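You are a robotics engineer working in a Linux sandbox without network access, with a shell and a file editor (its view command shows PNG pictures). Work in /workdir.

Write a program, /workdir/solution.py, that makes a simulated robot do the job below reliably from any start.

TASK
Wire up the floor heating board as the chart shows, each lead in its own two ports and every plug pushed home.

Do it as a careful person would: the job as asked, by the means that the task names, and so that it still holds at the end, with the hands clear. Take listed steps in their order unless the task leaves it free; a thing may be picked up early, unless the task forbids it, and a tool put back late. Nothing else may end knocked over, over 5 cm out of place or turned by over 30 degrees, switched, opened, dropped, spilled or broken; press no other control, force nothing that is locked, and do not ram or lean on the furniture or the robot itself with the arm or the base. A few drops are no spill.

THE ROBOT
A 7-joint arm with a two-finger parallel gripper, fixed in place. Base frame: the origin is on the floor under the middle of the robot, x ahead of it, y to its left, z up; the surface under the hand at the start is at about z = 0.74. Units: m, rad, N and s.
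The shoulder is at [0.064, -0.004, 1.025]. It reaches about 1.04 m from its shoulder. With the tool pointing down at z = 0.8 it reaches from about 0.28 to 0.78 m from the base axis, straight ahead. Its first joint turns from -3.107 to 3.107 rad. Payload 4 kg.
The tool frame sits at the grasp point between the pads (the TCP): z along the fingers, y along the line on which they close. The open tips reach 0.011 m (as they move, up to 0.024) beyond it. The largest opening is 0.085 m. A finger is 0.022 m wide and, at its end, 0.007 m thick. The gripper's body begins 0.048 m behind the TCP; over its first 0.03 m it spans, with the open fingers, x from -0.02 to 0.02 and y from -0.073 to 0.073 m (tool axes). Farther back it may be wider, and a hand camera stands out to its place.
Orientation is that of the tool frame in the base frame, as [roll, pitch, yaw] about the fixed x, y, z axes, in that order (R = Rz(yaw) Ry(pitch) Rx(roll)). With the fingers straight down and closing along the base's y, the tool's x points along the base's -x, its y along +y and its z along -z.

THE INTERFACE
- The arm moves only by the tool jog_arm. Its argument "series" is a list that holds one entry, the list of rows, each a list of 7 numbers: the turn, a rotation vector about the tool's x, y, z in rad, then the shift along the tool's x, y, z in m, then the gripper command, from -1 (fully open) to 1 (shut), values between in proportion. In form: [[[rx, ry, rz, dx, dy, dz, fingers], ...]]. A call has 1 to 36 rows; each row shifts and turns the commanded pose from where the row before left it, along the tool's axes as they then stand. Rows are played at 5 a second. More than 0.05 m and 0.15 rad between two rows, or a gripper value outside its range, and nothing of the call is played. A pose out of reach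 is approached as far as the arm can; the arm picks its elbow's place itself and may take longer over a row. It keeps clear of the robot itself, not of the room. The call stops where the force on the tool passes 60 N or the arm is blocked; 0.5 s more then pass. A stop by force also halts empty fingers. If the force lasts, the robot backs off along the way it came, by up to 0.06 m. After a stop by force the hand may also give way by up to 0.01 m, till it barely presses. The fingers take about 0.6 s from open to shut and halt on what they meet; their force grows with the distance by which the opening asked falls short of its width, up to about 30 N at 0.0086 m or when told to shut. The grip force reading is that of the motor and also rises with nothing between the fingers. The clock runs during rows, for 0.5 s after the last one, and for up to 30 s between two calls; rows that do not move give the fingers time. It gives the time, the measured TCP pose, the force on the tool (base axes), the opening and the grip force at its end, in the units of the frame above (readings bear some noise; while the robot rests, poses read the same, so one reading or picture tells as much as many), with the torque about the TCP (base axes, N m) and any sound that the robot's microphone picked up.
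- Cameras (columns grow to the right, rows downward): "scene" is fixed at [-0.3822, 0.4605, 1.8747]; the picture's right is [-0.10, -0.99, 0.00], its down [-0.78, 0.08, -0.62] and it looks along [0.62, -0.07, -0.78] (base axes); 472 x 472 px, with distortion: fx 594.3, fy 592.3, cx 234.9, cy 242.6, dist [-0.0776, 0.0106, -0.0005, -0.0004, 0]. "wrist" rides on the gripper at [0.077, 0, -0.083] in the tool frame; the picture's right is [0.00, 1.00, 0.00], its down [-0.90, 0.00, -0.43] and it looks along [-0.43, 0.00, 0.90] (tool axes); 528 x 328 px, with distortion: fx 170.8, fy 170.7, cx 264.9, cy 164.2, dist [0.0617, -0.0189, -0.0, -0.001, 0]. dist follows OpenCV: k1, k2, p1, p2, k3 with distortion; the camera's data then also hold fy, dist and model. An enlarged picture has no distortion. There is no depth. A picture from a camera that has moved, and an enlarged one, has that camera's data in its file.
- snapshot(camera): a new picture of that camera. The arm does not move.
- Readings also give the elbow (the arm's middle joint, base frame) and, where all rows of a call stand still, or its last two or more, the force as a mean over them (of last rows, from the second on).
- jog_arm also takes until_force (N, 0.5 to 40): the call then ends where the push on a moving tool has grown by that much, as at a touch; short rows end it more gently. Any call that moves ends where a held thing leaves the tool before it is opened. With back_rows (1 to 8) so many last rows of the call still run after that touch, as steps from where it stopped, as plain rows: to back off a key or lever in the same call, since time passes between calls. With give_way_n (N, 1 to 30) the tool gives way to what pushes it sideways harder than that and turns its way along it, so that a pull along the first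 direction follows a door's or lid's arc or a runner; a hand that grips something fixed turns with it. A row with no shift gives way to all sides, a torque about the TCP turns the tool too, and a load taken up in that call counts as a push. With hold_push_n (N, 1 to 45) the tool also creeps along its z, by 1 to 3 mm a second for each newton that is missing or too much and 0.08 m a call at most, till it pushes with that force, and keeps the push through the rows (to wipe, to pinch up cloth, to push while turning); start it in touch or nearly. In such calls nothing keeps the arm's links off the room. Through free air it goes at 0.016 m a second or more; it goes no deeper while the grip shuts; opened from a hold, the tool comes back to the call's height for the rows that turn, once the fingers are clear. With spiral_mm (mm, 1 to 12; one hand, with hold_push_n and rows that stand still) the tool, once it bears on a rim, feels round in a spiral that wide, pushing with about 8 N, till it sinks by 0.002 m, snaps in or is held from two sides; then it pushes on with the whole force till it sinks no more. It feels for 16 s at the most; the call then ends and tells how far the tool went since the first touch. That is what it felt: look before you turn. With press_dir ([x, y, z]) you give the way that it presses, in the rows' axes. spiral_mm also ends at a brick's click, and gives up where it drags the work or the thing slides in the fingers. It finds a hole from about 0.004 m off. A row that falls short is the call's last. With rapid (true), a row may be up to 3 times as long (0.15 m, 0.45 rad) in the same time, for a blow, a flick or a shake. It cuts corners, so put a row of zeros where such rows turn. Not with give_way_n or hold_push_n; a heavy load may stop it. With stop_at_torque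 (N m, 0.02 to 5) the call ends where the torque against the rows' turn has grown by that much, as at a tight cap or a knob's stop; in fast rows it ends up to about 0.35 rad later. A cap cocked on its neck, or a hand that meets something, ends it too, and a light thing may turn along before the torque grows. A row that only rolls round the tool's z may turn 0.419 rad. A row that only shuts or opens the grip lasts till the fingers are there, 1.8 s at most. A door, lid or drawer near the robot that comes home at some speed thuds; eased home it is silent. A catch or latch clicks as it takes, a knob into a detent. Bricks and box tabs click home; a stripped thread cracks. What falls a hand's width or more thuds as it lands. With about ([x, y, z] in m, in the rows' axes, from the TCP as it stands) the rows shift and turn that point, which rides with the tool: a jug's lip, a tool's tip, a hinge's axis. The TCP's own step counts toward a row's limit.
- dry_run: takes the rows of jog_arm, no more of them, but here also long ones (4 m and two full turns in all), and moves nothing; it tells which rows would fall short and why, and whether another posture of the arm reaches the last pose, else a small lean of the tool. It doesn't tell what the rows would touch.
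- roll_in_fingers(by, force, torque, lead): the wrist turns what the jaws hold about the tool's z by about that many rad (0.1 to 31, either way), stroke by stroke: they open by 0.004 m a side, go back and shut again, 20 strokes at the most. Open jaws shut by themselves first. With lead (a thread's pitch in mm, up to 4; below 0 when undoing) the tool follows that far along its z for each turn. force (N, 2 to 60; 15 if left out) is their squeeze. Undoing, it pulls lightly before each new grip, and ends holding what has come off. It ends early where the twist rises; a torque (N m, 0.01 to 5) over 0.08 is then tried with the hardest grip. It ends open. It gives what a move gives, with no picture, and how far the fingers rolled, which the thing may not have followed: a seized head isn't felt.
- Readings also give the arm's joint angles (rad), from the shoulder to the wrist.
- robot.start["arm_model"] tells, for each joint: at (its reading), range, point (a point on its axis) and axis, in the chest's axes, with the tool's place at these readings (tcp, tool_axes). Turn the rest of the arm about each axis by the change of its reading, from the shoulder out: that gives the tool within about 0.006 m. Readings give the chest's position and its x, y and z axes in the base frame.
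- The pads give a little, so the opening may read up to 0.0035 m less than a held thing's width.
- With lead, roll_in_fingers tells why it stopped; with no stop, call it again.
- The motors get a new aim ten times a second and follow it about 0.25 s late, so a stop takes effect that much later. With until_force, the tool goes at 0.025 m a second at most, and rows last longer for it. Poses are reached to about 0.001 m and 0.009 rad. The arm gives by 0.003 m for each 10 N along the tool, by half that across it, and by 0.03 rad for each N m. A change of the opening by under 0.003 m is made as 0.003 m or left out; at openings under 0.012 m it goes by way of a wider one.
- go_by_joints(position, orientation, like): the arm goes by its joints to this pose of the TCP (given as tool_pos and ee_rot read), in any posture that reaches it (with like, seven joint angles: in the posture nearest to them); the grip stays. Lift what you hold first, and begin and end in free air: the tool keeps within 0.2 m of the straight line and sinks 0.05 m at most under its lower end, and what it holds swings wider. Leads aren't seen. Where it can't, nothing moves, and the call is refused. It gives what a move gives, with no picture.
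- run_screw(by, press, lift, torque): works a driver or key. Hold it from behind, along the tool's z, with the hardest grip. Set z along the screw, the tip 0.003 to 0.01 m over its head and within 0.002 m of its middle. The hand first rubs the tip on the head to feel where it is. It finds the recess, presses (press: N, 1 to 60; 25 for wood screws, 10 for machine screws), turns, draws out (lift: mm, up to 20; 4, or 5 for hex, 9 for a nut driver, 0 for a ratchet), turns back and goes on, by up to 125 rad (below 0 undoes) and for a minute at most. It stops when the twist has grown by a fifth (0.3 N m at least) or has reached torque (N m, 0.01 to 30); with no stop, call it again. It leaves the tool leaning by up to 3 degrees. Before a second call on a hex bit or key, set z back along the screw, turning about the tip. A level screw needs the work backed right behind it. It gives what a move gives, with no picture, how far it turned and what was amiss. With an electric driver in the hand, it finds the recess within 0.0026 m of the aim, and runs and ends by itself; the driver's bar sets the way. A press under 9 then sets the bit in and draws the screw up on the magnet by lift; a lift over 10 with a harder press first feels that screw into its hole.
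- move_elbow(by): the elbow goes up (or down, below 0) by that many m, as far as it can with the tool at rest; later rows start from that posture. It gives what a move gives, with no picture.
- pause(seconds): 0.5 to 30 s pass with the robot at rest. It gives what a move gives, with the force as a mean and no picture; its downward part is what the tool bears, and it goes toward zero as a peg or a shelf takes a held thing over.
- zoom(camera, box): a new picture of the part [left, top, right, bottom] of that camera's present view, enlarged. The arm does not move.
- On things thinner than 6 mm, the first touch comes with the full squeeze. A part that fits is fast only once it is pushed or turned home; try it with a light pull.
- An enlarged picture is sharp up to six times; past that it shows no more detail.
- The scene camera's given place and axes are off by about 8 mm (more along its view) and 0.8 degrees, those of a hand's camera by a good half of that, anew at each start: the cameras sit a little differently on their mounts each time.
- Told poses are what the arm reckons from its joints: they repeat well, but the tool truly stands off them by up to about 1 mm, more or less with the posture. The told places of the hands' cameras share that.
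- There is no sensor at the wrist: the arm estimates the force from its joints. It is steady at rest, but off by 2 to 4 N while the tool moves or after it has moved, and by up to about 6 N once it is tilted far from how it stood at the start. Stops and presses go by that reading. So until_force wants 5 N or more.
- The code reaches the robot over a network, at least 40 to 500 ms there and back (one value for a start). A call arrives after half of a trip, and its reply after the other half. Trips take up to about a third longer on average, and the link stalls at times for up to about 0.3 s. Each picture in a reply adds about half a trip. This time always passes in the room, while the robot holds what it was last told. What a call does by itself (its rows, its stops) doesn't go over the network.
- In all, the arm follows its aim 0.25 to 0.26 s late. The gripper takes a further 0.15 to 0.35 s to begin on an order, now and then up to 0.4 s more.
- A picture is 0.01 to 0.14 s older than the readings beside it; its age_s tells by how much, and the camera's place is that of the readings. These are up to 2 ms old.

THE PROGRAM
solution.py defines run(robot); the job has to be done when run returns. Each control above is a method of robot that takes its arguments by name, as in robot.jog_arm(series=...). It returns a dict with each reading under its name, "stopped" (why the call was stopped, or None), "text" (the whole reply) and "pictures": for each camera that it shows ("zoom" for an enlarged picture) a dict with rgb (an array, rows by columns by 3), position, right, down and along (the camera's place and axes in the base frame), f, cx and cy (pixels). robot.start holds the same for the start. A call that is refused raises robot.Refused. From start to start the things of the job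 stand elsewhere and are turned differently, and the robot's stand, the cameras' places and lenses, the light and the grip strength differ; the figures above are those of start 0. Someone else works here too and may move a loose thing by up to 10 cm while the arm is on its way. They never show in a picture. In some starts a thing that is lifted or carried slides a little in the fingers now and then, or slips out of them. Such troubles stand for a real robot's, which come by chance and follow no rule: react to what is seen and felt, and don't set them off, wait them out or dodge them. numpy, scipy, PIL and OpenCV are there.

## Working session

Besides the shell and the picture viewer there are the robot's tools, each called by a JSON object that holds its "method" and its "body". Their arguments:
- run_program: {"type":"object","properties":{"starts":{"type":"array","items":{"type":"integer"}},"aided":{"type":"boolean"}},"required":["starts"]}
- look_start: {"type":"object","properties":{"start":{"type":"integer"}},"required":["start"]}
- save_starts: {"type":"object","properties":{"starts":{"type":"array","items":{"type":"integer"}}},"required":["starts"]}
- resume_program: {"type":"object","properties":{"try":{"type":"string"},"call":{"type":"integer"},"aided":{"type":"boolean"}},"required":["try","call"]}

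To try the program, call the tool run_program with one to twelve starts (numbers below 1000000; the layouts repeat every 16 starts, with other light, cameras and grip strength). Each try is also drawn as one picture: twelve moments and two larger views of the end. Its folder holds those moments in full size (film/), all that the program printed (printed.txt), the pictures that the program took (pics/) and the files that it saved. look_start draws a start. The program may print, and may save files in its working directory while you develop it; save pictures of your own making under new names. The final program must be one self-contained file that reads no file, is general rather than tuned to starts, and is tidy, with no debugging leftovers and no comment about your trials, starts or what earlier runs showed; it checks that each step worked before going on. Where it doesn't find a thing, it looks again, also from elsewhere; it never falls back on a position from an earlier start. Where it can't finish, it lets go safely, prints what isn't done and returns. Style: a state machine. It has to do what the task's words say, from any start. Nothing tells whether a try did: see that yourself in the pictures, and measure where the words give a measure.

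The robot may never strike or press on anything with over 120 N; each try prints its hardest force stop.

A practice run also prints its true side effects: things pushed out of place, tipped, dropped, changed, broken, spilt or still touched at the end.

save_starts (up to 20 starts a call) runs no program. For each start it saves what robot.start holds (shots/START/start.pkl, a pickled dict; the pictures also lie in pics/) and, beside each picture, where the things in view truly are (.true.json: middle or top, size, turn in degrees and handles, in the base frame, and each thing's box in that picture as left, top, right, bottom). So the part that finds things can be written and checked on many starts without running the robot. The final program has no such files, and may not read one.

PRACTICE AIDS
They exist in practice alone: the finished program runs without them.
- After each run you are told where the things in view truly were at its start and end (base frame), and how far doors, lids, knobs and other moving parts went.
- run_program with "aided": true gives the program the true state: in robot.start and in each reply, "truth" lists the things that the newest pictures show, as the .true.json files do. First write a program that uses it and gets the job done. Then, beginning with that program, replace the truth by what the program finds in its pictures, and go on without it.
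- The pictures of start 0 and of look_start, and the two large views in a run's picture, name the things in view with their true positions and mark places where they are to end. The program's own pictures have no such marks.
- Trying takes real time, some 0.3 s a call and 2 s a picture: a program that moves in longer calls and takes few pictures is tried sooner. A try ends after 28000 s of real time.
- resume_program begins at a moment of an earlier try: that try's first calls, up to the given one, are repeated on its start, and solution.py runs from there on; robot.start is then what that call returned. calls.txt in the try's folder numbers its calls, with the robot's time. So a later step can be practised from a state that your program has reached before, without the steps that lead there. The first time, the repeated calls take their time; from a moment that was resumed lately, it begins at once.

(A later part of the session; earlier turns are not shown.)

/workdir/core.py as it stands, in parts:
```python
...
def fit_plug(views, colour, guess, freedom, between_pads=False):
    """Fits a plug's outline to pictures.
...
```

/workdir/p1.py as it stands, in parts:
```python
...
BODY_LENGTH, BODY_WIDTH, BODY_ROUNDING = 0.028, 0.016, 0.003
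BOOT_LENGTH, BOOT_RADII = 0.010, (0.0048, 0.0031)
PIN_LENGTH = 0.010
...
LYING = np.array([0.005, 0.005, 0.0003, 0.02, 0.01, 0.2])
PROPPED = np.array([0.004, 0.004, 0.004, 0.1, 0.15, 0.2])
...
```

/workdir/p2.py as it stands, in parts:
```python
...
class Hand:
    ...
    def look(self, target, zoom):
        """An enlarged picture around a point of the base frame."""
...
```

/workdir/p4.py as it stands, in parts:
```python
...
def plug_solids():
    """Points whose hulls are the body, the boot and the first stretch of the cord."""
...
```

```bash
cd /workdir; cat p4.py
```

```text
# ---------------------------------------------------------------- plugs

def plug_solids():
    """Points whose hulls are the body, the boot and the first stretch of the cord."""
    quarter = np.linspace(0, np.pi / 2, 4)
    octant = np.array([[np.cos(a) * np.cos(b), np.sin(a) * np.cos(b), np.sin(b)] for a in quarter for b in quarter])
    corner = np.array([BODY_LENGTH, BODY_WIDTH, BODY_WIDTH]) / 2 - BODY_ROUNDING + BODY_ROUNDING * octant
    body = np.vstack([corner * signs for signs in itertools.product((1, -1), repeat=3)])
    angles = np.linspace(0, 2 * np.pi, 20, endpoint=False)

    def ring(behind, radius):
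        return np.column_stack([np.full(20, -BODY_LENGTH / 2 - behind), radius * np.cos(angles), radius * np.sin(angles)])

    return (body, np.vstack([ring(0, BOOT_RADII[0]), ring(BOOT_LENGTH, BOOT_RADII[1])]),
            np.vstack([ring(0, CORD_RADIUS), ring(BOOT_LENGTH + 0.008, CORD_RADIUS)]))


PLUG_SOLIDS = plug_solids()
COLOUR_CONTRAST = {"red": (1, -1, 0), "blue": (-1, 0, 1), "yellow": (0, 1, -1), "green": (-1, 1, 0),
                   "black": (-1 / 3, -1 / 3, -1 / 3)}


def paint_hulls(shape, outlines):
    """A mask of the convex hulls of several sets of (column, row)."""
    mask = np.zeros(shape, np.uint8)
    for points in outlines:
        hull = cv2.convexHull(np.round(np.clip(points, -1e4, 1e4) * 16).astype(np.int32))
        cv2.fillConvexPoly(mask, hull, 1, shift=4)
    return mask


def box_corners(low, high):
    return np.array(list(itertools.product(*zip(low, high))))


def plug_outline(view, plug, spacing):
    """Points of the plug (its own frame) on its outline in the picture, and the outward normals."""
    solids = [view.project(plug(solid)).astype(np.float32) for solid in PLUG_SOLIDS]
    orders = [cv2.convexHull(pixels, returnPoints=False)[:, 0] for pixels in solids]
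    hulls = [pixels[order] for pixels, order in zip(solids, orders)]
    points, normals = [], []
    for k in (0, 1):
        loop = np.append(orders[k], orders[k][0])
        sides = np.diff(solids[k][loop], axis=0)
        run = np.append(0, np.cumsum(np.linalg.norm(sides, axis=1)))
        for s in np.arange(0, run[-1], spacing):
            i = np.searchsorted(run, s, side="right") - 1
            share = (s - run[i]) / (run[i + 1] - run[i])
            pixel = tuple(float(v) for v in solids[k][loop[i]] + share * sides[i])
            if all(cv2.pointPolygonTest(hulls[j], pixel, True) < -2 for j in range(3) if j != k):
                points.append((1 - share) * PLUG_SOLIDS[k][loop[i]] + share * PLUG_SOLIDS[k][loop[i + 1]])
                normals.append(np.array([sides[i][1], -sides[i][0]]) / (run[i + 1] - run[i]))
    return np.array(points), np.array(normals)


def plug_edges(view, colour, plug, span, between_pads):
    """Looks for the edge of a colour within span of a plug's outline.

    Gives the outline's points that have one, their normals, the edge pixels, and the share found."""
    scale = view.scale(plug.p)
    points, normals = plug_outline(view, plug, max(0.0006 * scale, 1.0))
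    if between_pads:
        visible = np.abs(points[:, 1]) < BODY_WIDTH / 2 - 0.0008
        points, normals = points[visible], normals[visible]
    pixels = view.project(plug(points))
    steps = np.arange(-np.ceil(span * scale) - 4, np.ceil(span * scale) + 4.1, 0.5)
    probes = pixels[:, None] + steps[:, None] * normals[:, None]
    values = sample(view.rgb, probes) / view.table_colour @ np.array(COLOUR_CONTRAST[colour])
    inside = sample(view.masks[colour], probes) > 0.5
    fall = (values[:, 6:-10] - values[:, 10:-6]) * (inside[:, :-16] & ~inside[:, 16:] & view.holds(probes[:, 8:-8], 3))
    found = fall.max(1) > 0.025
    peak = np.clip(fall - 0.75 * fall.max(1, keepdims=True), 0, None)[found]
    peak *= np.abs(np.arange(fall.shape[1]) - peak.argmax(1)[:, None]) <= 3
    edges = pixels[found] + normals[found] * (peak @ steps[8:-8] / peak.sum(1))[:, None]
    return points[found], normals[found], edges, found.mean()


def fit_plug(views, colour, guess, freedom, between_pads=False):
    """Fits a plug's outline to pictures.

    freedom gives how far it may shift along and turn about its own axes.  Gives the pose and the
    share of the outline that lies on an edge of that colour, in the worst picture."""
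    def posed(x):
        return guess @ Pose(x[:3], Rotation.from_rotvec(x[3:]).as_matrix())

    def errors(x):
        return [((view.project(posed(x)(points)) - edges) * normals).sum(1) / view.scale(guess.p)
                for view, (points, normals, edges, _) in zip(views, traced)]

    def misfits(x):
        scaled = np.concatenate(errors(x)) / (span / 3)
        return np.concatenate([scaled / (1 + scaled ** 2) ** 0.35, x / freedom])

    if not all(view.scale(guess.p) > 0 and view.holds(view.project(guess.p)) for view in views):
        return guess, 0.0
    x = np.zeros(6)
    for span in (0.004, 0.003, 0.002, 0.001, 0.001):
        traced = [plug_edges(view, colour, posed(x), span, between_pads) for view in views]
        if min(len(points) for points, *_ in traced) < 12:
            return guess, 0.0
        x = least_squares(misfits, x, x_scale=freedom, max_nfev=15).x
    return posed(x), min(share * np.mean(np.abs(error) < max(0.0005, 1 / view.scale(guess.p)))
                         for view, (*_, share), error in zip(views, traced, errors(x)))


class TableMap:
    """What one picture shows on a level over the table, seen from above, a cell to the millimetre.

    frame gives the map's middle, its level and its upward direction (x); seated are the plugs in ports."""

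    def __init__(self, view, board, frame, size, seated):
        self.view = view
        self.grid = Grid(frame.p, -frame.R[:, 1], -frame.R[:, 0], size, 0.001)
        points = self.grid.points()
        pixels = view.project(points)
        fingers = [view.project(view.tool(box_corners((-0.014, -wide, back), (0.014, wide, front))))
                   for wide, back, front in ((0.035, -0.02, FINGER_REACH + 0.002), (0.075, -0.05, -0.012))]
        plugged = [view.project(plug(solid)) for plug in seated for solid in PLUG_SOLIDS[:2]]
        covered = cv2.dilate(paint_hulls(view.rgb.shape[:2], fingers + plugged), disc(5))
        x, y, _ = np.moveaxis(board.local(points), -1, 0)
        on_board = (x > BOARD_FRONT) & (np.abs(y) < BOARD_HALF_LENGTH + 0.3 * np.maximum(x, 0))
        self.seen = view.holds(pixels) & ~on_board & (sample(covered, pixels) == 0)
        self.masks = {colour: (sample(mask, pixels) > 0.5) & self.seen for colour, mask in view.masks.items()}
        self.things = np.any(list(self.masks.values()), axis=0)

    def shadow(self, plug, shape=None, shift=0):
        """The cells that a plug with this pose hides."""
        outlines = [self.grid.cells(self.view.hit(self.view.project(plug(solid)), self.grid.corner, UP)) + shift
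                    for solid in PLUG_SOLIDS]
        return paint_hulls(shape or self.seen.shape, outlines)

    def plugs(self, colour):
        """The loose plugs of a colour as (score, pose), the clearest first."""
        half, slack = 42, 10
        own = self.masks[colour].astype(np.float32)
        evidence = own - (self.seen & ~self.things)
        thickness = cv2.GaussianBlur(own, (0, 0), 4.5)
        peaks = (thickness > 0.45) & (thickness == cv2.dilate(thickness, disc(15))) & (cv2.blur(own, (61, 61)) < 0.45)
        own, evidence = (np.pad(image, half + slack) for image in (own, evidence))
        found = []
        for cell in (part.mean(0).round().astype(int) for part in blobs(peaks)):
            window = np.s_[cell[1]:cell[1] + 2 * (half + slack) + 1, cell[0]:cell[0] + 2 * (half + slack) + 1]
            tried = []
            for heading in np.arange(0, 2 * np.pi, np.pi / 18):
                plug = Pose(self.grid.point(cell), rotation(heading))
                inner = self.shadow(plug, (2 * half + 1,) * 2, half - cell)
                rim = (cv2.dilate(inner, disc(9)) - cv2.dilate(inner, disc(3))).astype(np.float32)
                scores = (cv2.matchTemplate(evidence[window], inner.astype(np.float32), cv2.TM_CCORR) / inner.sum()
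                          - cv2.matchTemplate(own[window], rim, cv2.TM_CCORR) / rim.sum())
                _, score, _, at = cv2.minMaxLoc(scores)
                tried.append((score, Pose(self.grid.point(cell + at - slack), plug.R)))
            found.append(max(tried, key=lambda entry: entry[0]))
        return distinct([entry for entry in found if entry[0] > 0.35])


def distinct(plugs):
    """Of several (score, pose) at one place, keeps the clearest."""
    kept = []
    for score, plug in sorted(plugs, key=lambda entry: -entry[0]):
        if all(np.linalg.norm(plug.p - other.p) > 0.016 for _, other in kept):
            kept.append((score, plug))
    return kept
```

```bash
cd /workdir; cat p5.py
```

```text
# ---------------------------------------------------------------- planning

def seat(board, port, back=0.0):
    """The pose of a plug that is home in a port, or stands back from there."""
    return Pose(board([-BODY_LENGTH / 2 - back, PORT_Y[port], 0.0]), board.R)


def at_height(pose, z):
    return Pose(np.array([*pose.p[:2], z]), pose.R)


def hand_points():
    """Points that fill the outline of the fingers, their links and the camera (tool frame)."""
    pad = GRASP_GAP / 2
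    layers = ((FINGER_REACH, 0.0, 0.011, pad + 0.007), (-0.008, 0.0, 0.0135, pad + 0.014),
              (-0.016, 0.0, 0.0195, pad + 0.014), (-0.027, 0.0, 0.0195, pad + 0.032),
              (-0.070, 0.0, 0.0195, 0.068), (-0.065, 0.075, 0.025, 0.045))
    return np.array([[middle + x, y, z] for z, middle, deep, wide in layers
                     for x in np.linspace(-deep, deep, 5) for y in np.linspace(-wide, wide, 13)])


HAND_POINTS = hand_points()


def clear_of_board(tool, board, ports):
    """Whether the hand can come down to this pose beside the board and the plugs in these ports."""
    x, y, z = board.local(tool(HAND_POINTS)).T
    front = np.where(z < 0.018 - PORT_HEIGHT, BOARD_FRONT, -0.003)
    hits = (x > front) & (np.abs(y) < BOARD_HALF_LENGTH) & (z < BOARD_TOP + 0.004)
    for port in ports:
        hits |= (x > -0.042) & (np.abs(y - PORT_Y[port]) < 0.011) & (z < 0.011)
    return not hits.any()


def lowest_tip(tool):
    """The height of the lowest corner of the finger tips."""
    wide = GRASP_GAP / 2 + FINGER_THICKNESS
    return tool(box_corners((-FINGER_WIDTH / 2, -wide, FINGER_REACH), (FINGER_WIDTH / 2, wide, FINGER_REACH)))[:, 2].min()


def with_tips_at(tool, z):
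    return tool.shifted((z - lowest_tip(tool)) * UP)


def holding(plug, lean, roll=0.0):
    """The tool pose that holds a plug deep between the pads, leaning against its axis."""
    axes = rotation(plug.heading, plug.pitch, roll) @ hand_axes(0.0, lean)
    tool = Pose(plug([-GRIP_BEHIND, 0.0, 0.0]) - axes @ [0.0, 0.0, FINGER_REACH], axes)
    return with_tips_at(tool, plug.p[2] - BODY_WIDTH / 2 + LOW_LEVEL)


def loop_outline(ports):
    """Where the cord between two ports will stand, in the board's x and y."""
    middle, half = PORT_Y[ports].mean(), np.ptp(PORT_Y[ports]) / 2
    depth = np.sqrt(2 * (CORD_LENGTH / np.pi) ** 2 - half ** 2)
    angles = np.linspace(0, np.pi, 25)
    bow = np.column_stack([-BODY_LENGTH - BOOT_LENGTH - depth * np.sin(angles), middle + half * np.cos(angles)])
    return np.vstack([[0, middle + half], bow, [0, middle - half]]).astype(np.float32)


def hindrance(ports, places):
    """How much a lead in these ports would be in the way of plugs that lie at these places."""
    total = 0.0
    for x, y in places:
        inside = cv2.pointPolygonTest(loop_outline(ports), (float(x), float(y)), True)
        total += (inside > 0) + 2 * np.exp(-(inside / 0.03) ** 2)
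        total += 5 * (x > -0.085 and np.abs(PORT_Y[ports] - y).min() < 0.05)
    return total


class Surroundings:
    """What lies around the place of a grasp: raised cords, other plugs, and cords flat on the table."""

    def __init__(self, maps, plug, colour, raised_colours):
        floor = maps[0]
        self.grid = floor.grid
        columns, rows = np.meshgrid(np.arange(floor.grid.columns), np.arange(floor.grid.rows))
        self.x, self.y = 0.001 * (rows.mean() - rows), 0.001 * (columns.mean() - columns)
        shadow = floor.shadow(plug) > 0
        lying_on_it = {c for c in COLOURS if c != colour and (solid(floor.masks[c], 3) & shadow).sum() > 12}
        self.raised = np.zeros_like(shadow)
        for level in maps:
            x, y, _ = np.moveaxis(plug.local(level.grid.points()), -1, 0)
            own = grown(level.shadow(plug), 7) | ((x < 0) & (np.abs(y) < 0.008 - 0.6 * x))
            for c in set(raised_colours) | (lying_on_it if level is floor else set()):
                self.raised |= solid(level.masks[c] & ~(own & (c == colour)), 3)
        others = floor.things & ~grown(shadow, 5)
        self.bulky = grown(solid(others, 9), 9)
        self.flat = solid(others, 3) & ~self.raised
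        self.unseen = ~floor.seen
        self.fingers = ((np.abs(self.x + GRIP_BEHIND) < FINGER_WIDTH / 2 + 0.002)
                        & (np.abs(self.y) < GRASP_GAP / 2 + FINGER_THICKNESS + 0.003))

    def tip_level(self):
        """How far down the finger tips can go."""
        beside = self.fingers & (np.abs(self.y) > 0.006)
        return OVER_CORD_LEVEL if (self.flat & beside).sum() > 8 else LOW_LEVEL

    def entries(self):
        """Shifts from the grasp to places where the fingers can come down and the plug go up, best first."""
        nose = (self.x > 0) & (self.x < BODY_LENGTH / 2 + PIN_LENGTH + 0.002) & (np.abs(self.y) < BODY_WIDTH / 2 + 0.001)
        middle = np.s_[self.grid.rows // 2 - 30:self.grid.rows // 2 + 31, self.grid.columns // 2 - 30:self.grid.columns // 2 + 31]
        hits = sum(cv2.filter2D(things.astype(np.float32), -1, shape[middle].astype(np.float32))
                   for things, shape in ((self.raised, self.fingers | nose), (self.bulky, self.fingers)))
        unseen = cv2.filter2D(self.unseen.astype(np.float32), -1, self.fingers[middle].astype(np.float32))
        in_line = np.abs(self.y) < 0.0005
        free = (hits < 4) & (unseen < 0.3 * self.fingers.sum()) & (np.abs(self.x) < 0.075) & (np.abs(self.y) < 0.065)
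        if (self.bulky & self.fingers).sum() > 4:
            free &= in_line
        cost = np.where(self.x < 0, -self.x, 1.5 * self.x) + np.where(in_line, 0.0, 0.025 + 1.5 * np.abs(self.y))
        cells = np.argwhere(free)[np.argsort(cost[free])][:600:3, ::-1]
        return self.grid.point(cells) - self.grid.point([self.grid.columns // 2, self.grid.rows // 2])


def solid(mask, diameter):
    """The parts of a mask that are at least this many cells thick."""
    return cv2.morphologyEx(mask.astype(np.uint8), cv2.MORPH_OPEN, disc(diameter)) > 0


def grown(mask, diameter):
    return cv2.dilate(mask.astype(np.uint8), disc(diameter)) > 0


def cord_places(table, colour, plug):
    """Poses along the first stretch of a plug's cord, with x toward the plug."""
    place = Pose(plug([-BODY_LENGTH / 2 - 0.004, 0.0, 0.0]), rotation(plug.heading))
    own = table.masks[colour].astype(np.float32)
    for _ in range(8):
        turns = np.linspace(-0.7, 0.7, 29)
        rays = np.array([[place(rotation(turn) @ [-s, 0, 0]) for s in np.linspace(0.006, 0.024, 10)] for turn in turns])
        scores = sample(own, table.grid.cells(rays)).mean(1)
        if scores.max() < 0.3:
            return
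        axes = place.R @ rotation(turns[scores > 0.85 * scores.max()].mean())
        place = Pose(place.p - 0.012 * axes[:, 0], axes)
        yield place


@dataclass
class Grasp:
    """The tool's pose, its lean against the thing's axis, and the shift to where the hand comes down."""
    tool: Pose
    lean: float
    entry: np.ndarray
```

```bash
cd /workdir; cat p6.py; cat dev.py; cat mk.sh; cat sm.py; cat lg.py
```

```text
# ---------------------------------------------------------------- the job

class State(Enum):
    FIND_BOARD = auto()
    MEASURE_PORTS = auto()
    READ_CHART = auto()
    SURVEY = auto()
    INSPECT = auto()
    PULL_CLEAR = auto()
    PICK_UP = auto()
    CARRY = auto()
    AIM = auto()
    PUSH = auto()
    SET_DOWN = auto()
    RELEASE = auto()
    CHECK_PLUG = auto()
    GRIP_AGAIN = auto()
    CHECK_ALL = auto()
    WITHDRAW = auto()
    DONE = auto()


class Job:
    """Each state has a method of its name, which does the step, checks it and gives the next state."""

    def __init__(self, robot):
        self.robot, self.hand = robot, Hand(robot)
        self.board, self.sightings, self.labels = None, [], {}
        self.wiring = {}        # colour: its two ports
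        self.home = set()       # the ports whose plugs were seen to be home
        self.tries = Counter()
        # The step in hand: its lead and port, where the plug lay, the picture of it from above,
        # the way to take it, and its pose in the tool's frame.
        self.colour = self.port = self.plug = self.top_view = self.grasp = self.grip = None

    def run(self):
        state = State.FIND_BOARD
        while state is not State.DONE:
            dbg('--', state.name, self.colour, self.port, 't', self.hand.reply['time'])
            try:
                state = getattr(self, state.name.lower())()
            except self.robot.Refused as refusal:
                print("A call was refused:", refusal)
                state = State.DONE if state is State.WITHDRAW else State.WITHDRAW

    # ------------------------------------------------------------ looking

    @property
    def table(self):
        return self.board.p[2] - PORT_HEIGHT

    def rise(self, height):
        """Goes straight up until the finger tips are at least this high."""
        if lowest_tip(self.hand.aim) < height - 0.008:
            self.hand.move(with_tips_at(self.hand.aim, height), step=0.03, rest=0)

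    def look_at(self, target, heading, lean, distance, angle, zoom, gap=GRASP_GAP):
        """Takes the empty hand's camera over the board or the table, and a picture from there."""
        pose = self.hand.stand(sight(distance, angle), target, heading, lean)
        for _ in range(2):
            self.rise(self.board.p[2] + TRAVEL_HEIGHT)
            if pose is None or self.hand.move(pose, gap=gap):
                break
        return self.hand.look(target, zoom)

    def search_views(self):
        """Pictures that may show the board: those of the start, then from several other places."""
        yield from (View(self.robot.start["pictures"][camera]) for camera in ("scene", "wrist"))
        for bearing in (0.6, 0.1, 1.1, -0.4):
            self.hand.move(Pose(rotation(bearing) @ [0.38, 0.0, LOOKOUT_Z], self.hand.aim.R))
            yield from (View(self.robot.snapshot(camera=camera)["pictures"][camera]) for camera in ("wrist", "scene"))

    def measure(self, view, within):
        """Adds the ports that a picture shows to the fit of the board and the camera's mount."""
        points = {port: spot_port(view, self.board, port, within) for port in range(len(PORT_Y))}
        self.sightings += [(view, port, view.project(point)) for port, point in points.items() if point is not None]
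        if not self.sightings:
            return np.inf
        self.board, self.hand.mount, misfit = adjust(self.board, self.sightings)
        return misfit

    def map_table(self, view, frame, size, level=BODY_WIDTH / 2):
        frame = at_height(Pose(frame.p, rotation(frame.heading)), self.table + level)
        return TableMap(view, self.board, frame, size, [seat(self.board, port) for port in self.home])

    def loose_plugs(self, table, colour):
        """The plugs of a colour that a map shows, as (support, pose)."""
        fits = [fit_plug([table.view], colour, plug, LYING) for _, plug in table.plugs(colour)]
        return [(support, plug) for plug, support in fits if support > 0.35]

    def stands_out(self, view, colour, port):
        """How far a picture shows a plug to stand out of its port, or None if it isn't there."""
        home = seat(self.board, port)
        fits = [fit_plug([view], colour, seat(self.board, port, back), IN_PORT) for back in (0.0, 0.005)]
        plug, support = max(fits, key=lambda fit: fit[1])
        dbg('seated', home.local(plug.p) * 1000, support)
        return -home.local(plug.p)[0] if support > 0.4 else None

    # ------------------------------------------------------------ choosing

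    def open_ports(self, colour):
        return [port for port in self.wiring[colour] if port not in self.home]

    def retry(self, state=State.SURVEY):
        """Counts a step that went wrong against the lead in hand."""
        self.tries[self.colour] += 1
        return state if self.tries[self.colour] < TRIES_PER_LEAD else State.SURVEY

    def next_lead(self, places):
        """The lead to go on with: one that is begun, else that which leaves the others most free."""
        def cost(order):
            first = order[0]
            return (sum(hindrance(self.wiring[a], places[b]) for a, b in itertools.combinations(order, 2))
                    + 8 * len(places[first]) + 4 * self.tries[first] - places[first][:, 0].max())

        return min(itertools.permutations(places), key=cost)[0]

    def plan_grasp(self, thing, port=None):
        """How to take a plug so that it can be pushed into a port, or a cord (no port); or None."""
        maps = [self.map_table(self.top_view, thing, (0.22, 0.22), level) for level in (0.008, 0.026, 0.044)]
        raised = [colour for colour in COLOURS if len(self.open_ports(colour)) < 2]
        around = Surroundings(maps, self.plug, self.colour, raised)
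        entries = around.entries()

        def possible(tool):
            return self.hand.reaches(tool) and clear_of_board(tool, self.board, self.home)

        for roll, lean in itertools.product((0.0, 0.08, -0.08, 0.16, -0.16, 0.24, -0.24), GRASP_LEANS):
            tool = holding(thing, lean, roll)
            tool = with_tips_at(tool, max(lowest_tip(tool), self.table + around.tip_level()))
            if possible(tool) and (port is None or self.hand.reaches(holding(seat(self.board, port, -0.02), lean))):
                for entry in entries:
                    if possible(tool.shifted(entry)) and possible(tool.shifted(entry / 2)):
                        dbg('*entry', (entry @ thing.R * 1000)[:2].round(), 'lvl', round(1000 * (lowest_tip(tool) - self.table), 1), 'L', lean, roll)
                        return Grasp(tool, lean, entry)
        return None

    # ------------------------------------------------------------ handling

    def take(self, least_gap, most_gap):
        """Comes down at the entry, slides in (which pushes raised cords aside) and shuts the fingers."""
        hand, tool, entry = self.hand, self.grasp.tool, self.grasp.entry
        sideways = abs(entry @ tool.R[:, 1]) > 0.001
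        level = self.table + (OVER_PLUG_LEVEL if sideways else OVER_CORD_LEVEL)
        slide = with_tips_at(tool, max(level, lowest_tip(tool)))
        there = hand.move(with_tips_at(tool, self.table + HOVER_LEVEL).shifted(entry), step=0.02)
        hand.true_up()
        there = there and hand.move(slide.shifted(entry), slide, tool, step=0.01, guard=8)
        if there or np.linalg.norm(hand.pose.p - tool.p) < 0.003:
            hand.move(gap=0.0, rest=2, loaded=True)
            dbg('gap', hand.reply['finger_gap'], (hand.pose.p - tool.p) * 1000)
            if least_gap < hand.reply["finger_gap"] < most_gap:
                return True
            hand.move(gap=GRASP_GAP)
        return False

    def held(self):
        return 0.0135 < self.hand.reply["finger_gap"] < 0.0178

    def carrying(self, plug):
        """The tool pose that brings the held plug to a pose."""
        return plug @ self.grip.inverse()

    def from_home(self):
        """Where the held plug is, by the arm's reckoning, relative to its place in the port."""
        return seat(self.board, self.port).local(self.hand.pose(self.grip.p))

    def press(self, offset):
        """Pushes the held plug at its port in steps; tells how that ended: home, stuck or missed."""
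        hand = self.hand

        def go(back, **options):
            return hand.move(self.carrying(seat(self.board, self.port, back).shifted(offset)), step=0.008, **options)

        if -self.from_home()[0] > PIN_LENGTH:
            go(PIN_LENGTH + 0.005)
            hand.true_up()
        idle = hand.force
        for back in np.arange(0.002, -0.032, -0.003):
            free = go(back, rest=2, loaded=True)
            force, out = (idle - hand.force) @ self.board.R[:, 0], -self.from_home()[0]
            dbg('push', round(back * 1000), round(out * 1000, 1), round(force, 1), self.from_home()[1:] * 1000)
            if "snap" in hand.reply["text"]:
                return "home"
            if force > 14 and out > 0.008:
                go(PIN_LENGTH + 0.008)
                return "missed"
            if force > HARDEST_PUSH or out < -0.004 or not free:
                break
        return "stuck"

    def unload(self):
        """Takes the push off the held plug without pulling at it."""
        self.hand.move(self.hand.aim.shifted(self.board.R[:, 0] * ((self.hand.pose.p - self.hand.aim.p) @ self.board.R[:, 0])),
                       step=0.01, loaded=True)

    # ------------------------------------------------------------ states

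    def find_board(self):
        hand, wrist_is_free = self.hand, False
        hand.move(at_height(hand.pose, LOOKOUT_Z))
        for view in self.search_views():
            self.board = find_board(view)
            if self.board is None:
                continue
            if not wrist_is_free:
                hand.free_the_wrist(at_height(Pose(self.board([-0.2, 0, 0]), hand_axes(self.board.heading)), LOOKOUT_Z))
                wrist_is_free = True
            view = self.look_at(self.board.p, self.board.heading, 0.45, 0.33, 0.38, 1.15, MAX_GAP)
            self.board = match_port_row(view, self.board)
            if self.board is not None:
                self.measure(view, 0.012)
                return State.MEASURE_PORTS
        return State.WITHDRAW

    def measure_ports(self):
        self.tries["board"] += 1
        nearer = 0.015 * (self.tries["board"] - 1)
        for y, turn, ports in ((0.235, 0, (0, 1, 2)), (0.15, 0.6, ()), (0.05, -0.6, ()), (0.0, 0, BOX_PORTS),
                               (-0.05, 0.6, ()), (-0.14, -0.6, ()), (-0.245, 0, (8, 9))):
            stance = (0.0, 0.23, 0.85, 2.6) if turn else (0.5 + 3 * nearer, 0.25 - nearer, 0.47, 3.4 - 20 * nearer)
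            view = self.look_at(self.board([0, y, 0]), self.board.heading + turn, *stance, MAX_GAP)
            misfit = self.measure(view, 0.010)
            self.labels.update({port: view for port in ports})
        dbg('board', self.board.p, np.degrees(self.board.heading), self.hand.mount.p * 1000, misfit * 1000, len(self.sightings))
        if misfit < 0.0005 and len(self.sightings) >= 20:
            return State.READ_CHART
        return State.MEASURE_PORTS if self.tries["board"] < 3 else State.WITHDRAW

    def read_chart(self):
        labels = [read_label(self.labels[port], self.board, port) for port in range(len(PORT_Y))]
        for y, zoom in ((0.0, 1.4), (0.12, 1.4), (-0.12, 1.4), (0.0, 1.1)):
            chart = read_chart(self.look_at(self.board([0.27, y, 0.09]), self.board.heading, 0.6, 0.40, 0.15, zoom), self.board)
            self.wiring = chart and wiring_plan(chart, labels)
            dbg(self.wiring)
            if self.wiring:
                return State.SURVEY
        return State.MEASURE_PORTS if self.tries["board"] < 3 else State.WITHDRAW

    def survey(self):
        wanted = [colour for colour in COLOURS if self.open_ports(colour) and self.tries[colour] < TRIES_PER_LEAD]
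        if not wanted:
            return State.CHECK_ALL
        side = np.sign(self.board.local(self.hand.pose.p)[1]) or 1
        found = {colour: [] for colour in wanted}
        for x, y in ((-0.15, 0.18), (-0.15, -0.18), (-0.2, -0.38), (-0.22, 0.0), (-0.2, 0.38)):
            spot = Pose(self.board([x, side * y, -PORT_HEIGHT]), self.board.R)
            table = self.map_table(self.look_at(spot.p, spot.heading, 0.0, 0.33, 0.06, 1.6), spot, (0.8, 0.5))
            for colour in wanted:
                found[colour] = distinct(found[colour] + self.loose_plugs(table, colour))[:len(self.open_ports(colour))]
            if all(len(found[colour]) == len(self.open_ports(colour)) for colour in wanted):
                break
        for colour in wanted:
            dbg(colour, ' '.join('(%.3f %.3f %d %.2f)' % (*self.board.local(p.p)[:2], np.degrees(wrap(p.heading - self.board.heading)), s) for s, p in found[colour]))
        plugs = {colour: sorted((plug for _, plug in found[colour]), key=lambda plug: -self.board.local(plug.p)[1])
                 for colour in wanted if found[colour]}
        if not plugs:
            self.tries.update(wanted * 4)
            return State.SURVEY
        places = {colour: np.array([self.board.local(plug.p)[:2] for plug in plugs[colour]]) for colour in plugs}
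        self.colour = self.next_lead(places)
        ports = self.open_ports(self.colour)
        leading = -1 if places[self.colour][:, 1].mean() > PORT_Y[ports].mean() else 0
        self.port, self.plug = ports[leading], plugs[self.colour][leading]
        return State.INSPECT

    def inspect(self):
        turn = np.clip(wrap(self.plug.heading - self.board.heading), -WIDEST_TURN, WIDEST_TURN)
        self.top_view = self.look_at(self.plug.p, self.board.heading + turn, 0.0, 0.26, 0.0, 2.4)
        table = self.map_table(self.top_view, self.plug, (0.22, 0.22))
        near = [plug for _, plug in self.loose_plugs(table, self.colour) if np.linalg.norm(plug.p - self.plug.p) < 0.025]
        if not near:
            dbg('*not there')
            return self.retry()
        self.plug = near[0]
        dbg('plug', self.plug.p, np.degrees(self.plug.heading) - 90)
        if abs(wrap(self.plug.heading - self.board.heading)) <= WIDEST_TURN:
            self.grasp = self.plan_grasp(self.plug, self.port)
            if self.grasp is not None:
                return State.PICK_UP
        return State.PULL_CLEAR

    def pull_clear(self):
        """Draws a plug that can't be taken as it lies into the open by its cord, turning it toward the board."""
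        hand = self.hand
        for place in cord_places(self.map_table(self.top_view, self.plug, (0.26, 0.26)), self.colour, self.plug):
            astray = wrap(place.heading - self.board.heading)
            facing = astray if abs(astray) < np.pi / 2 else wrap(astray + np.pi)
            self.grasp = self.plan_grasp(at_height(Pose(place.p, rotation(self.board.heading + facing)), self.table + BODY_WIDTH / 2))
            if self.grasp is not None:
                break
        else:
            return self.retry()
        tool = self.grasp.tool
        hand.move(with_tips_at(tool, self.board.p[2] + TRAVEL_HEIGHT).shifted(self.grasp.entry))
        if self.take(0.001, 0.011):
            turn = np.clip(facing - astray, -WIDEST_TURN, WIDEST_TURN) - facing
            away = np.clip(self.board.local(tool.p)[0] + 0.22, 0.02, 0.07) * -self.board.R[:, 0]
            lifted = tool.shifted(0.004 * UP)
            hand.move(lifted, Pose(lifted.p + away, rotation(turn) @ tool.R), step=0.01, guard=8)
            hand.move(gap=GRASP_GAP)
        return self.retry()

    def pick_up(self):
        hand, tool = self.hand, self.grasp.tool
        if not hand.move(*(with_tips_at(tool, z) for z in (self.board.p[2] + TRAVEL_HEIGHT, self.table + HOVER_LEVEL)), step=0.03):
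            return self.retry()
        plug, support = fit_plug([self.top_view, hand.look(self.plug.p, 3.4)], self.colour, self.plug, PROPPED)
        dbg('hover', self.plug.local(plug.p) * 1000, plug.pitch, support)
        self.plug = plug
        self.grasp = self.plan_grasp(plug, self.port) if support > 0.3 else None
        if self.grasp is None or not self.take(0.0135, 0.0178):
            return self.retry()
        self.grip = Pose(hand.pose.local(plug.p) * [1, 0, 1], hand_axes(0.0, self.grasp.lean).T)
        return State.CARRY

    def carry(self):
        hand = self.hand
        lifted = hand.aim.shifted(0.005 * UP)
        clear = lifted.shifted(self.grasp.entry)
        high = clear.shifted((self.board.p[2] + CARRY_HEIGHT - clear(self.grip.p)[2]) * UP)
        over = seat(self.board, self.port, AIM_BACK + 0.012).shifted(CARRY_HEIGHT * UP)
        arrived = hand.move(lifted, clear, high, self.carrying(over), self.carrying(seat(self.board, self.port, AIM_BACK)),
                            step=0.02, rest=2, guard=10)
        dbg('gap', hand.reply['finger_gap'], 'F', hand.force, (hand.pose.p - hand.aim.p) * 1000, hand.reply['joint angles'])
        if not self.held():
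            hand.move(gap=GRASP_GAP)
            return self.retry()
        return State.AIM if arrived else State.SET_DOWN

    def aim(self):
        """Sees how the plug sits between the pads and where the port is, both in one picture."""
        hand = self.hand
        expected = hand.pose @ self.grip
        view = hand.look(expected([0.010, 0, 0]), 3.4)
        guesses = [expected @ Pose(np.array([x, 0.0, 0.0]), rotation(0.0, pitch)) for x, pitch in ((0, 0), (-0.005, 0), (0.005, 0), (0, 0.25), (0, -0.25))]
        plug, support = fit_plug([view], self.colour, expected, IN_HAND, between_pads=True)
        if support < 0.9:
            plug, support = max((fit_plug([view], self.colour, guess, IN_HAND, between_pads=True) for guess in guesses), key=lambda fit: fit[1])
        hole = spot_port(view, self.board, self.port, 0.004)
        slip = expected.inverse() @ plug
        dbg('in hand', slip.p * 1000, Rotation.from_matrix(slip.R).as_rotvec(), support, 'hole', None if hole is None else (self.board.local(hole) - [0, PORT_Y[self.port], 0]) * 1000)
        dbg_truth(self, expected)
        self.grip = self.grip @ Pose(slip.p, rotation(0.0, slip.pitch))
        self.offset = np.zeros(3) if hole is None else hole - self.board([0.0, PORT_Y[self.port], 0.0])
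        at_home = self.carrying(seat(self.board, self.port))
        fit_to_push = support > 0.5 and hand.reaches(at_home) and clear_of_board(at_home.shifted(-0.002 * self.board.R[:, 0]), self.board, ())
        return State.PUSH if fit_to_push else State.SET_DOWN

    def push(self):
        hand = self.hand
        for height in (0.0, 0.003, -0.003):
            outcome = self.press(self.offset + height * UP)
            if outcome != "missed" or not self.held():
                break
        if outcome == "home":
            return State.RELEASE
        if outcome == "stuck":
            self.unload()
            home = seat(self.board, self.port)
            plug, support = fit_plug([hand.look(home.p, 3.4)], self.colour, seat(self.board, self.port, 0.003), IN_PORT, between_pads=True)
            dbg('*stuck', home.local(plug.p) * 1000, support)
            if support > 0.5 and home.local(plug.p)[0] > -0.0055:
                return State.RELEASE
        hand.move(hand.aim.shifted(-0.02 * self.board.R[:, 0]), step=0.008, loaded=True)
        return State.SET_DOWN

    def set_down(self):
        """Lays the held plug back where it was lifted, to take it anew."""
        hand = self.hand
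        spot = at_height(Pose(self.plug.p + self.grasp.entry, rotation(self.plug.heading)), self.table + BODY_WIDTH / 2)
        height = self.board.p[2] + CARRY_HEIGHT
        if np.linalg.norm((hand.pose(self.grip.p) - spot.p)[:2]) > 0.01:
            hand.move(self.carrying(at_height(hand.aim @ self.grip, height)), self.carrying(at_height(spot, height)), step=0.02, guard=10)
        hand.move(with_tips_at(hand.aim, self.table + LOW_LEVEL), step=0.01, guard=6)
        hand.move(gap=GRASP_GAP)
        return self.retry()

    def release(self):
        hand = self.hand
        self.unload()
        hand.move(gap=GRASP_GAP, loaded=True)
        hand.move(hand.aim.shifted(-0.004 * self.board.R[:, 0]), rest=0)
        return State.CHECK_PLUG

    def check_plug(self):
        home = seat(self.board, self.port)
        for lean in (0.15, 0.4):
            out = self.stands_out(self.look_at(home.p, self.board.heading, lean, 0.22, 0.0, 3.0), self.colour, self.port)
            if out is not None:
                break
        if out is None:
            return self.retry()
        if out > 0.0018:
            self.plug = seat(self.board, self.port, out)
            return self.retry(State.GRIP_AGAIN)
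        self.home.add(self.port)
        return State.SURVEY

    def grip_again(self):
        """Takes a plug that stands out of its port, to push it once more."""
        hand = self.hand
        lean = next((lean for lean in GRASP_LEANS if hand.reaches(holding(seat(self.board, self.port, -0.02), lean))), GRASP_LEANS[-1])
        tool = holding(self.plug, lean).shifted(-0.002 * self.board.R[:, 0])
        hand.move(*(with_tips_at(tool, self.board.p[2] + height) for height in (TRAVEL_HEIGHT, CARRY_HEIGHT)), step=0.03)
        hand.true_up()
        if hand.move(tool, step=0.01, guard=8):
            hand.move(gap=0.0, rest=2, loaded=True)
            if self.held():
                self.grip = hand.pose.inverse() @ self.plug
                self.press((hand.aim @ self.grip).p - self.plug.p)
        return State.RELEASE

    def check_all(self):
        self.tries["check"] += 1
        for ports in ((9, 8), (7, 6), (5, 4, 3), (2, 1, 0)):
            middle = self.board([-BODY_LENGTH / 2, PORT_Y[list(ports)].mean(), 0.0])
            view = self.look_at(middle, self.board.heading, 0.15, 0.24, 0.0, 2.8)
            for colour, port in itertools.product(COLOURS, ports):
                if port in self.wiring[colour] and port in self.home:
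                    out = self.stands_out(view, colour, port)
                    if (out is None or out > 0.0018) and self.tries["check"] <= 6:
                        self.home.remove(port)
                        self.colour, self.port = colour, port
                        return State.CHECK_PLUG
        return State.WITHDRAW

    def withdraw(self):
        hand = self.hand
        hand.move(gap=GRASP_GAP)
        self.rise(LOOKOUT_Z - 0.1)
        if not self.wiring:
            print("Not done: the board or its chart could not be made out; no lead was moved.")
            return State.DONE
        hand.move(Pose(hand.aim.p - 0.1 * self.board.R[:, 0], hand.aim.R))
        missing = [colour for colour in COLOURS if self.open_ports(colour)]
        print("Not done: no plug is home in a port of these leads: " + ", ".join(missing) if missing else "All ten plugs are home.")
        return State.DONE


def run(robot):
    Job(robot).run()


# ======== development recorder (not part of the final program)
import pickle as _pickle, time as _time
class _Recorder:
    def __init__(s, robot):
        s._r = robot; s.start = robot.start; s.Refused = robot.Refused; s.log = [('start', {}, robot.start)]
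    def __getattr__(s, name):
        fn = getattr(s._r, name)
        def call(**kw):
            r = fn(**kw); s.log.append((name, kw, r))
            extra = [x for x in r['text'].split('\n') if x.startswith('heard')]
            if r.get('stopped') or extra: dbg('      [call %d %s t=%s] %s %s' % (len(s.log) - 1, name, r.get('time'), r.get('stopped'), extra))
            return r
        return call
_run = run
def run(robot):
    rec = _Recorder(robot); globals()['REC'] = rec
    try: _run(rec)
    finally:
        _pickle.dump(rec.log, open('log.pkl', 'wb'))
        import gc
        for j in gc.get_objects():
            if type(j).__name__ == 'Job' and j.board is not None and j.hand.mount is not None:
                _pickle.dump([(j.board.p, j.board.R), (j.hand.mount.p, j.hand.mount.R)], open('state.pkl', 'wb'))
np.set_printoptions(precision=4,suppress=True,linewidth=190)
_lines = []
def dbg(*a):
    _lines.append(' '.join(['[%d]' % (len(REC.log)-1)] + [str(x) for x in a])); open('dbg.txt', 'w').write('\n'.join(_lines) + '\n')
def dbg_truth(job, expected):
    for t in REC.log[-1][2].get('truth') or []:
        if t['name'] == job.colour + ' plug' and np.linalg.norm(np.array(t['centre']) - expected.p) < 0.02:
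            dbg('*T', (expected.local(t['centre']) * 1000).round(1), t.get('tilt'), t.get('foot_top_z'))
#!/bin/bash
cd /workdir; cat p1.py p2.py p3.py p4.py p5.py p6.py > core.py; cat core.py dev.py > solution.py; python -c "import solution"
import sys,re
for run in sys.argv[1:]:
    print('==',run); line=''
    for l in open(f'runs/{run}/dbg.txt'):
        l=l.rstrip(); m=re.match(r'\[(\d+)\] (.*)',l)
        if not m: continue
        n,t=m.groups()
        if t.startswith('-- INSPECT'): print(line); line=f'{n} '+' '.join(t.split()[2:4])
        elif t.startswith('plug'): pass
        elif t.startswith('hover'): v=[float(x) for x in re.findall(r'-?\d+\.\d*(?:e-?\d+)?',t)]; line+=' hov z%.1f p%.2f s%.2f'%tuple(v[2:5])
        elif t.startswith('gap'): line+='' if t.split()[1].startswith('0.016') or t.split()[1].startswith('0.0159') else ' g'+t.split()[1]
        elif t.startswith('in hand'):
            v=[float(x) for x in re.findall(r'-?\d+\.\d*(?:e-?\d+)?',t)]; line+=f' @{n} ih %.1f %.1f %.1f p%.2f s%.2f'%(v[0],v[1],v[2],v[4],v[6])+(' h %.1f %.1f'%tuple(v[8:10]) if len(v)>8 else ' h-')
        elif t.startswith('push'): w=t.replace('[',' ').split(); line+=f' {w[2]}/{float(w[3]):.0f}'
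        elif t.startswith('seated'): w=t.replace('[',' ').replace(']',' ').split(); line+=f' @{n} seat {float(w[1]):.1f} s{float(w[4]):.2f}'
        elif 'call' in t: line+=' SNAP' if 'snap' in t and 'None' in t else ' <'+t[t.index(']')+1:][:60]+'>'
        elif t.startswith('--') and t.split()[1] not in ('SURVEY','PICK_UP','CARRY','AIM','PUSH','RELEASE','CHECK_PLUG'): line+=' '+t.split()[1]+'@'+n
        elif t.startswith('*entry [0. 0.] lvl 1.5 L 0.2 0.0'): pass
        elif t.startswith('*'): line+=' '+t
    print(line)
import pickle,sys,glob
import core
from core import *
from mont import mont
core.dbg=lambda *a: None
np.set_printoptions(precision=3,suppress=True,linewidth=190)
class Run:
    def __init__(s,run):
        if not run.startswith('runs/'): run='runs/'+run
        s.L=pickle.load(open(run+'/log.pkl','rb')); s.V={}
        for i,(n,k,r) in enumerate(s.L):
            if 'tool_pos' in r: cur=Pose(np.array(r['tool_pos']),Rotation.from_euler('xyz',r['ee_rot']).as_matrix())
            if n=='zoom': s.V[i]=View(r['pictures']['zoom'],None,cur)
        try:
            s.board,s.mount=[Pose(*x) for x in pickle.load(open(run+'/state.pkl','rb'))]
        except FileNotFoundError:
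            V=list(s.V.values()); P=s.L[0][2]['pictures']
            board=find_board(View(P['scene'])) or find_board(View(P['wrist']))
            board=match_port_row(V[0],board); S=[]; mount=None
            for v in V[:8]:
                v.set_mount(mount)
                for i in range(10):
                    p=spot_port(v,board,i,0.011)
                    if p is not None: S.append((v,i,v.project(p)))
                board,mount,mis=adjust(board,S)
            s.board,s.mount=board,mount
        for v in s.V.values(): v.set_mount(s.mount)
    def im(s,i):
        im=s.V[i].rgb[...,::-1].astype(np.uint8).copy(); cv2.putText(im,str(i),(4,16),0,0.55,(255,0,255),2); return im
def maskim(m):
    im2=np.full(m.seen.shape+(3,),255,np.uint8); im2[~m.seen]=128
    for c,col in zip(COLOURS,((0,0,255),(255,0,0),(0,220,220),(0,180,0),(0,0,0))): im2[m.masks[c]]=col
    return im2
if __name__=='__main__':
    R=Run(sys.argv[1]); cols=int(sys.argv[2]); sc=float(sys.argv[3])
    mont([R.im(int(i)) for i in sys.argv[4:]],'v/a.png',cols,sc)
```

```bash
cd /workdir; cat cal.py; grep -n "hover" runs/009_start*/dbg.txt | head -50
```

```text
from lg import *
import re
data=[]
for run in ('009_start0','009_start1','009_start2'):
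    R=Run(run); txt=open(f'runs/{run}/dbg.txt').read()
    for m in re.finditer(r'\[(\d+)\] plug \[(.*?)\] (\S+) crowd (\d+)\n\[\d+\] -- GRASP (\w+).*\n\[(\d+)\] hover',txt):
        i,p,yaw,cr,c,j=m.groups()
        if int(cr)>0 or (run=='009_start2' and int(i)>215): continue
        data.append((c,[R.V[int(i)],R.V[int(j)]],Pose(np.array(p.split(),float),rotation(np.radians(float(yaw)+90)))))
print(len(data))
def report():
    rows=[];P=[]
    for c,vs,g in data:
        q,s=fit_plug(vs,c,g,np.array([.005,.005,.003,.002,.002,.2]))
        r,s2=fit_plug(vs,c,q,PROPPED); P.append((COLOURS.index(c),q.p[2]*1000-748,r.p[2]*1000-748,r.pitch,s,s2))
        for k,v in enumerate(vs):
            pts,n,e,_=plug_edges(v,c,q,0.001,False)
            err=-((v.project(q(pts))-e)*n).sum(1)/v.scale(q.p)*1000
            rows+=[(k,*(p*1000),x) for p,x in zip(pts,err)]
    rows=np.array(rows);P=np.array(P)
    for c in range(5): print(COLOURS[c],P[P[:,0]==c][:,1:].mean(0),P[P[:,0]==c][:,1:].std(0))
    for k in (0,1):
        a=rows[rows[:,0]==k]; x,y,e=a[:,1],abs(a[:,2]),a[:,4]
        print(k,{n:round(float(np.median(e[m])),2) for n,m in dict(front=(x>11)&(y<5),fcorner=(x>11.5)&(y>5.5),side=(abs(x)<10),rcorner=(x<-11.2)&(x>-13.9)&(y>5.5),b1=(x<-14.1)&(x>-17),b2=(x<-17)&(x>-20.5),b3=(x<-20.5)&(x>-23.9),bend=x<-23.9).items() if m.any()})
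if __name__=='__main__':
    report()
    ims=[]
    for c,vs,g in data[::6]:
        q,s=fit_plug(vs,c,g,np.array([.005,.005,.003,.002,.002,.2]))
        for v in vs:
            u=v.project(q([-.004,0,0])).astype(int); x0,y0=max(u[0]-60,0),max(u[1]-100,0)
            im=cv2.resize(v.rgb[y0:y0+200,x0:x0+120,::-1].astype(np.uint8),None,fx=3,fy=3,interpolation=cv2.INTER_CUBIC)
            for p in v.project(q(plug_outline(v,q,3)[0])): cv2.circle(im,((p-[x0,y0]+.5)*3).astype(int),1,(255,0,255),-1)
            ims.append(im)
    mont(ims[:4],'v/a.png',4,1)
runs/009_start0/dbg.txt:15:[32] hover [ 0.7806 -0.1493 -0.1845] -0.384876248959897 1.0 lean 0.2
runs/009_start0/dbg.txt:39:[54] hover [ 0.6933  0.1542 -0.2098] 0.4942684740326187 1.0 lean 0.2
runs/009_start0/dbg.txt:64:[78] hover [ 0.6795  0.1059 -0.0599] 0.14472768761737878 0.7671232876712328 lean 0.2
runs/009_start0/dbg.txt:87:[100] hover [0.6228 0.0216 0.0515] 0.31828942775810004 0.7448275862068966 lean 0.2
runs/009_start0/dbg.txt:109:[122] hover [ 0.6968  0.1106 -0.1246] -0.6038209021859671 1.0 lean 0.2
runs/009_start0/dbg.txt:132:[145] hover [ 0.7717  0.4232 -0.0784] -0.46003387614839053 1.0 lean 0.2
runs/009_start0/dbg.txt:154:[168] hover [ 0.6508  0.0994 -0.109 ] 0.45659304929173866 1.0 lean 0.2
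runs/009_start0/dbg.txt:177:[192] hover [0.881  0.5402 0.1795] 0.2641192576386297 1.0 lean 0.52
runs/009_start0/dbg.txt:199:[216] hover [ 0.9219  0.091  -0.1522] -0.08094131698771863 1.0 lean 0.2
runs/009_start0/dbg.txt:219:[236] hover [ 0.7118  0.1875 -0.1299] -0.3763163067843097 1.0 lean 0.2
runs/009_start0/dbg.txt:233:[252] hover [ 0.7501  0.0562 -0.0676] -0.5503035567213078 1.0 lean 0.2
runs/009_start1/dbg.txt:15:[32] hover [ 0.4093  0.2782 -0.139 ] 0.04893286596957003 1.0 lean 0.2
runs/009_start1/dbg.txt:39:[54] hover [ 0.6297 -0.0974 -0.1287] 0.026263459951976615 1.0 lean 0.2
runs/009_start1/dbg.txt:50:[64] hover [ 0.3148  0.1255 -0.1059] 0.17514844297988458 0.8592592592592593 lean 0.44
runs/009_start1/dbg.txt:77:[89] hover [ 0.9998 -0.0677 -0.276 ] 0.00038201751453506073 0.9310344827586207 lean 0.2
runs/009_start1/dbg.txt:102:[113] hover [ 0.3619 -0.0275 -0.1467] -0.22733025616074243 1.0 lean 0.2
runs/009_start1/dbg.txt:124:[139] hover [ 0.3862 -0.0697 -0.121 ] 0.7862346292507811 0.8082191780821918 lean 0.2
runs/009_start1/dbg.txt:146:[161] hover [ 0.7097 -0.1899 -0.0037] -0.10119973642026413 1.0 lean 0.2
runs/009_start1/dbg.txt:167:[183] hover [ 0.4786 -0.1392 -0.1114] 0.08520269094523031 1.0 lean 0.2
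runs/009_start1/dbg.txt:188:[205] hover [ 0.7043 -0.0949 -0.0432] -0.030215826665990837 1.0 lean 0.2
runs/009_start1/dbg.txt:208:[227] hover [ 0.4519  0.1082 -0.0843] -0.1087981519746109 1.0 lean 0.2
runs/009_start1/dbg.txt:229:[248] hover [ 0.0628  0.139  -0.1161] -0.0748766045041499 1.0 lean 0.2
runs/009_start2/dbg.txt:15:[32] hover [ 0.6736  0.3959 -0.2444] -0.3623082812107975 1.0 lean 0.2
runs/009_start2/dbg.txt:38:[53] hover [ 0.9638  0.0495 -0.2236] 0.20761372276434842 1.0 lean 0.2
runs/009_start2/dbg.txt:61:[75] hover [ 0.6904 -0.6624 -0.2302] 0.404114857913261 0.9710144927536232 lean 0.36
runs/009_start2/dbg.txt:85:[98] hover [ 0.9566 -0.2379 -0.267 ] -0.3174019899113695 1.0 lean 0.2
runs/009_start2/dbg.txt:108:[121] hover [ 0.8484 -0.3002 -0.0134] 0.5516210093352475 1.0 lean 0.2
runs/009_start2/dbg.txt:131:[144] hover [ 0.5963  0.2428 -0.0332] 0.33732262667980323 1.0 lean 0.2
runs/009_start2/dbg.txt:151:[169] hover [ 0.7108 -0.3168 -0.2245] 0.1056138016330323 1.0 lean 0.2
runs/009_start2/dbg.txt:172:[195] hover [ 0.0721  0.2269 -0.1801] 0.5293441836275883 1.0 lean 0.2
runs/009_start2/dbg.txt:192:[221] hover [-0.1458 -0.0558 -0.134 ] 0.4137830486246219 0.8503401360544217 lean 0.2
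runs/009_start2/dbg.txt:202:[232] hover [ 1.533  -0.0031 -0.1134] 0.11810472185696214 1.0 lean 0.2
runs/009_start2/dbg.txt:216:[248] hover [ 0.3192 -0.0049  0.0487] -0.11494614887057741 1.0 lean 0.44
runs/009_start2/dbg.txt:238:[270] hover [0.5375 0.1669 0.088 ] 0.01679694098575474 0.7430555555555556 lean 0.2
runs/009_start2/dbg.txt:264:[297] hover [-0.1581 -0.1247 -0.0373] -0.1010177316779227 0.9451219512195121 lean 0.52
runs/009_start3/dbg.txt:15:[32] hover [0.658  0.2523 0.0683] -0.2503964079351427 1.0 lean 0.2
runs/009_start3/dbg.txt:41:[56] hover [1.087  0.2765 0.0319] -0.32457971701859323 1.0 lean 0.2
runs/009_start3/dbg.txt:64:[78] hover [ 0.6797  0.3779 -0.0502] -0.06625346664893597 1.0 lean 0.2
runs/009_start3/dbg.txt:86:[99] hover [ 0.5788  0.4737 -0.0016] -0.08864993369953093 1.0 lean 0.28
runs/009_start3/dbg.txt:108:[125] hover [ 0.995  -0.2309 -0.1007] -0.6219646138236367 0.8082191780821918 lean 0.2
runs/009_start3/dbg.txt:143:[160] hover [ 0.9795 -0.175  -0.1535] 0.012799080500473401 1.0 lean 0.2
runs/009_start3/dbg.txt:159:[176] hover [ 0.6239 -0.2794  0.0064] -0.018551492732543435 0.8609271523178808 lean 0.2
runs/009_start3/dbg.txt:194:[223] hover [ 0.707   0.1988 -0.1516] 0.13289499402627095 1.0 lean 0.2
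runs/009_start3/dbg.txt:216:[251] hover [ 0.8679 -0.3966 -0.1425] 0.0246792973976397 1.0 lean 0.2
```

```bash
cd /workdir; python - <<'E'
import re
s=open('p4.py').read()
s=s.replace("(peak @ steps[8:-8] / peak.sum(1))[:, None]","(peak @ steps[8:-8] / peak.sum(1) + EDGE_INSET)[:, None]")
s=s.replace('''PLUG_SOLIDS = plug_solids()
''','''PLUG_SOLIDS = plug_solids()
EDGE_INSET = 0.4    # pixels by which blur and shading draw a plug's edge inward
''')
open('p4.py','w').write(s)
E
./mk.sh; python cal.py
```

```text
25
red [-0.498 -0.827 -0.043  0.918  0.914] [0.234 0.13  0.02  0.116 0.121]
blue [-0.422 -0.805 -0.046  0.929  0.946] [0.437 0.364 0.031 0.073 0.076]
yellow [-0.649 -1.036 -0.045  0.993  0.994] [0.463 0.401 0.013 0.01  0.006]
green [-0.918 -1.229 -0.039  0.997  0.999] [0.53  0.445 0.009 0.003 0.003]
black [-0.501 -0.795 -0.037  0.846  0.857] [0.404 0.493 0.051 0.091 0.089]
0 {'front': -0.07, 'fcorner': -0.1, 'side': -0.04, 'rcorner': -0.12, 'b1': -0.25, 'b2': -0.17, 'b3': -0.13, 'bend': -0.36}
1 {'front': 0.06, 'fcorner': 0.01, 'side': -0.01, 'rcorner': 0.09, 'b2': -0.1, 'b3': -0.06, 'bend': 0.01}
```

```bash
cd /workdir; python - <<'E'
s=open('p1.py').read()
s=s.replace("0.010, (0.0048, 0.0031)","0.010, (0.0047, 0.0030)")
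open('p1.py','w').write(s)
s=open('p6.py').read()
s=s.replace('''        plug, support = fit_plug([self.top_view, hand.look(self.plug.p, 3.4)], self.colour, self.plug, PROPPED)
''','''        views = [self.top_view, hand.look(self.plug.p, 3.4)]
        plug, support = fit_plug(views, self.colour, self.plug, PROPPED)
        if plug.p[2] < self.table + BODY_WIDTH / 2 + 0.0006:
            plug, support = fit_plug(views, self.colour, self.plug, LYING)
''')
s=s.replace("self.top_view = self.grasp = self.grip = None","self.top_view = self.grasp = self.grip = self.offset = None")
open('p6.py','w').write(s)
E
./mk.sh
```

```text
(no output)
```

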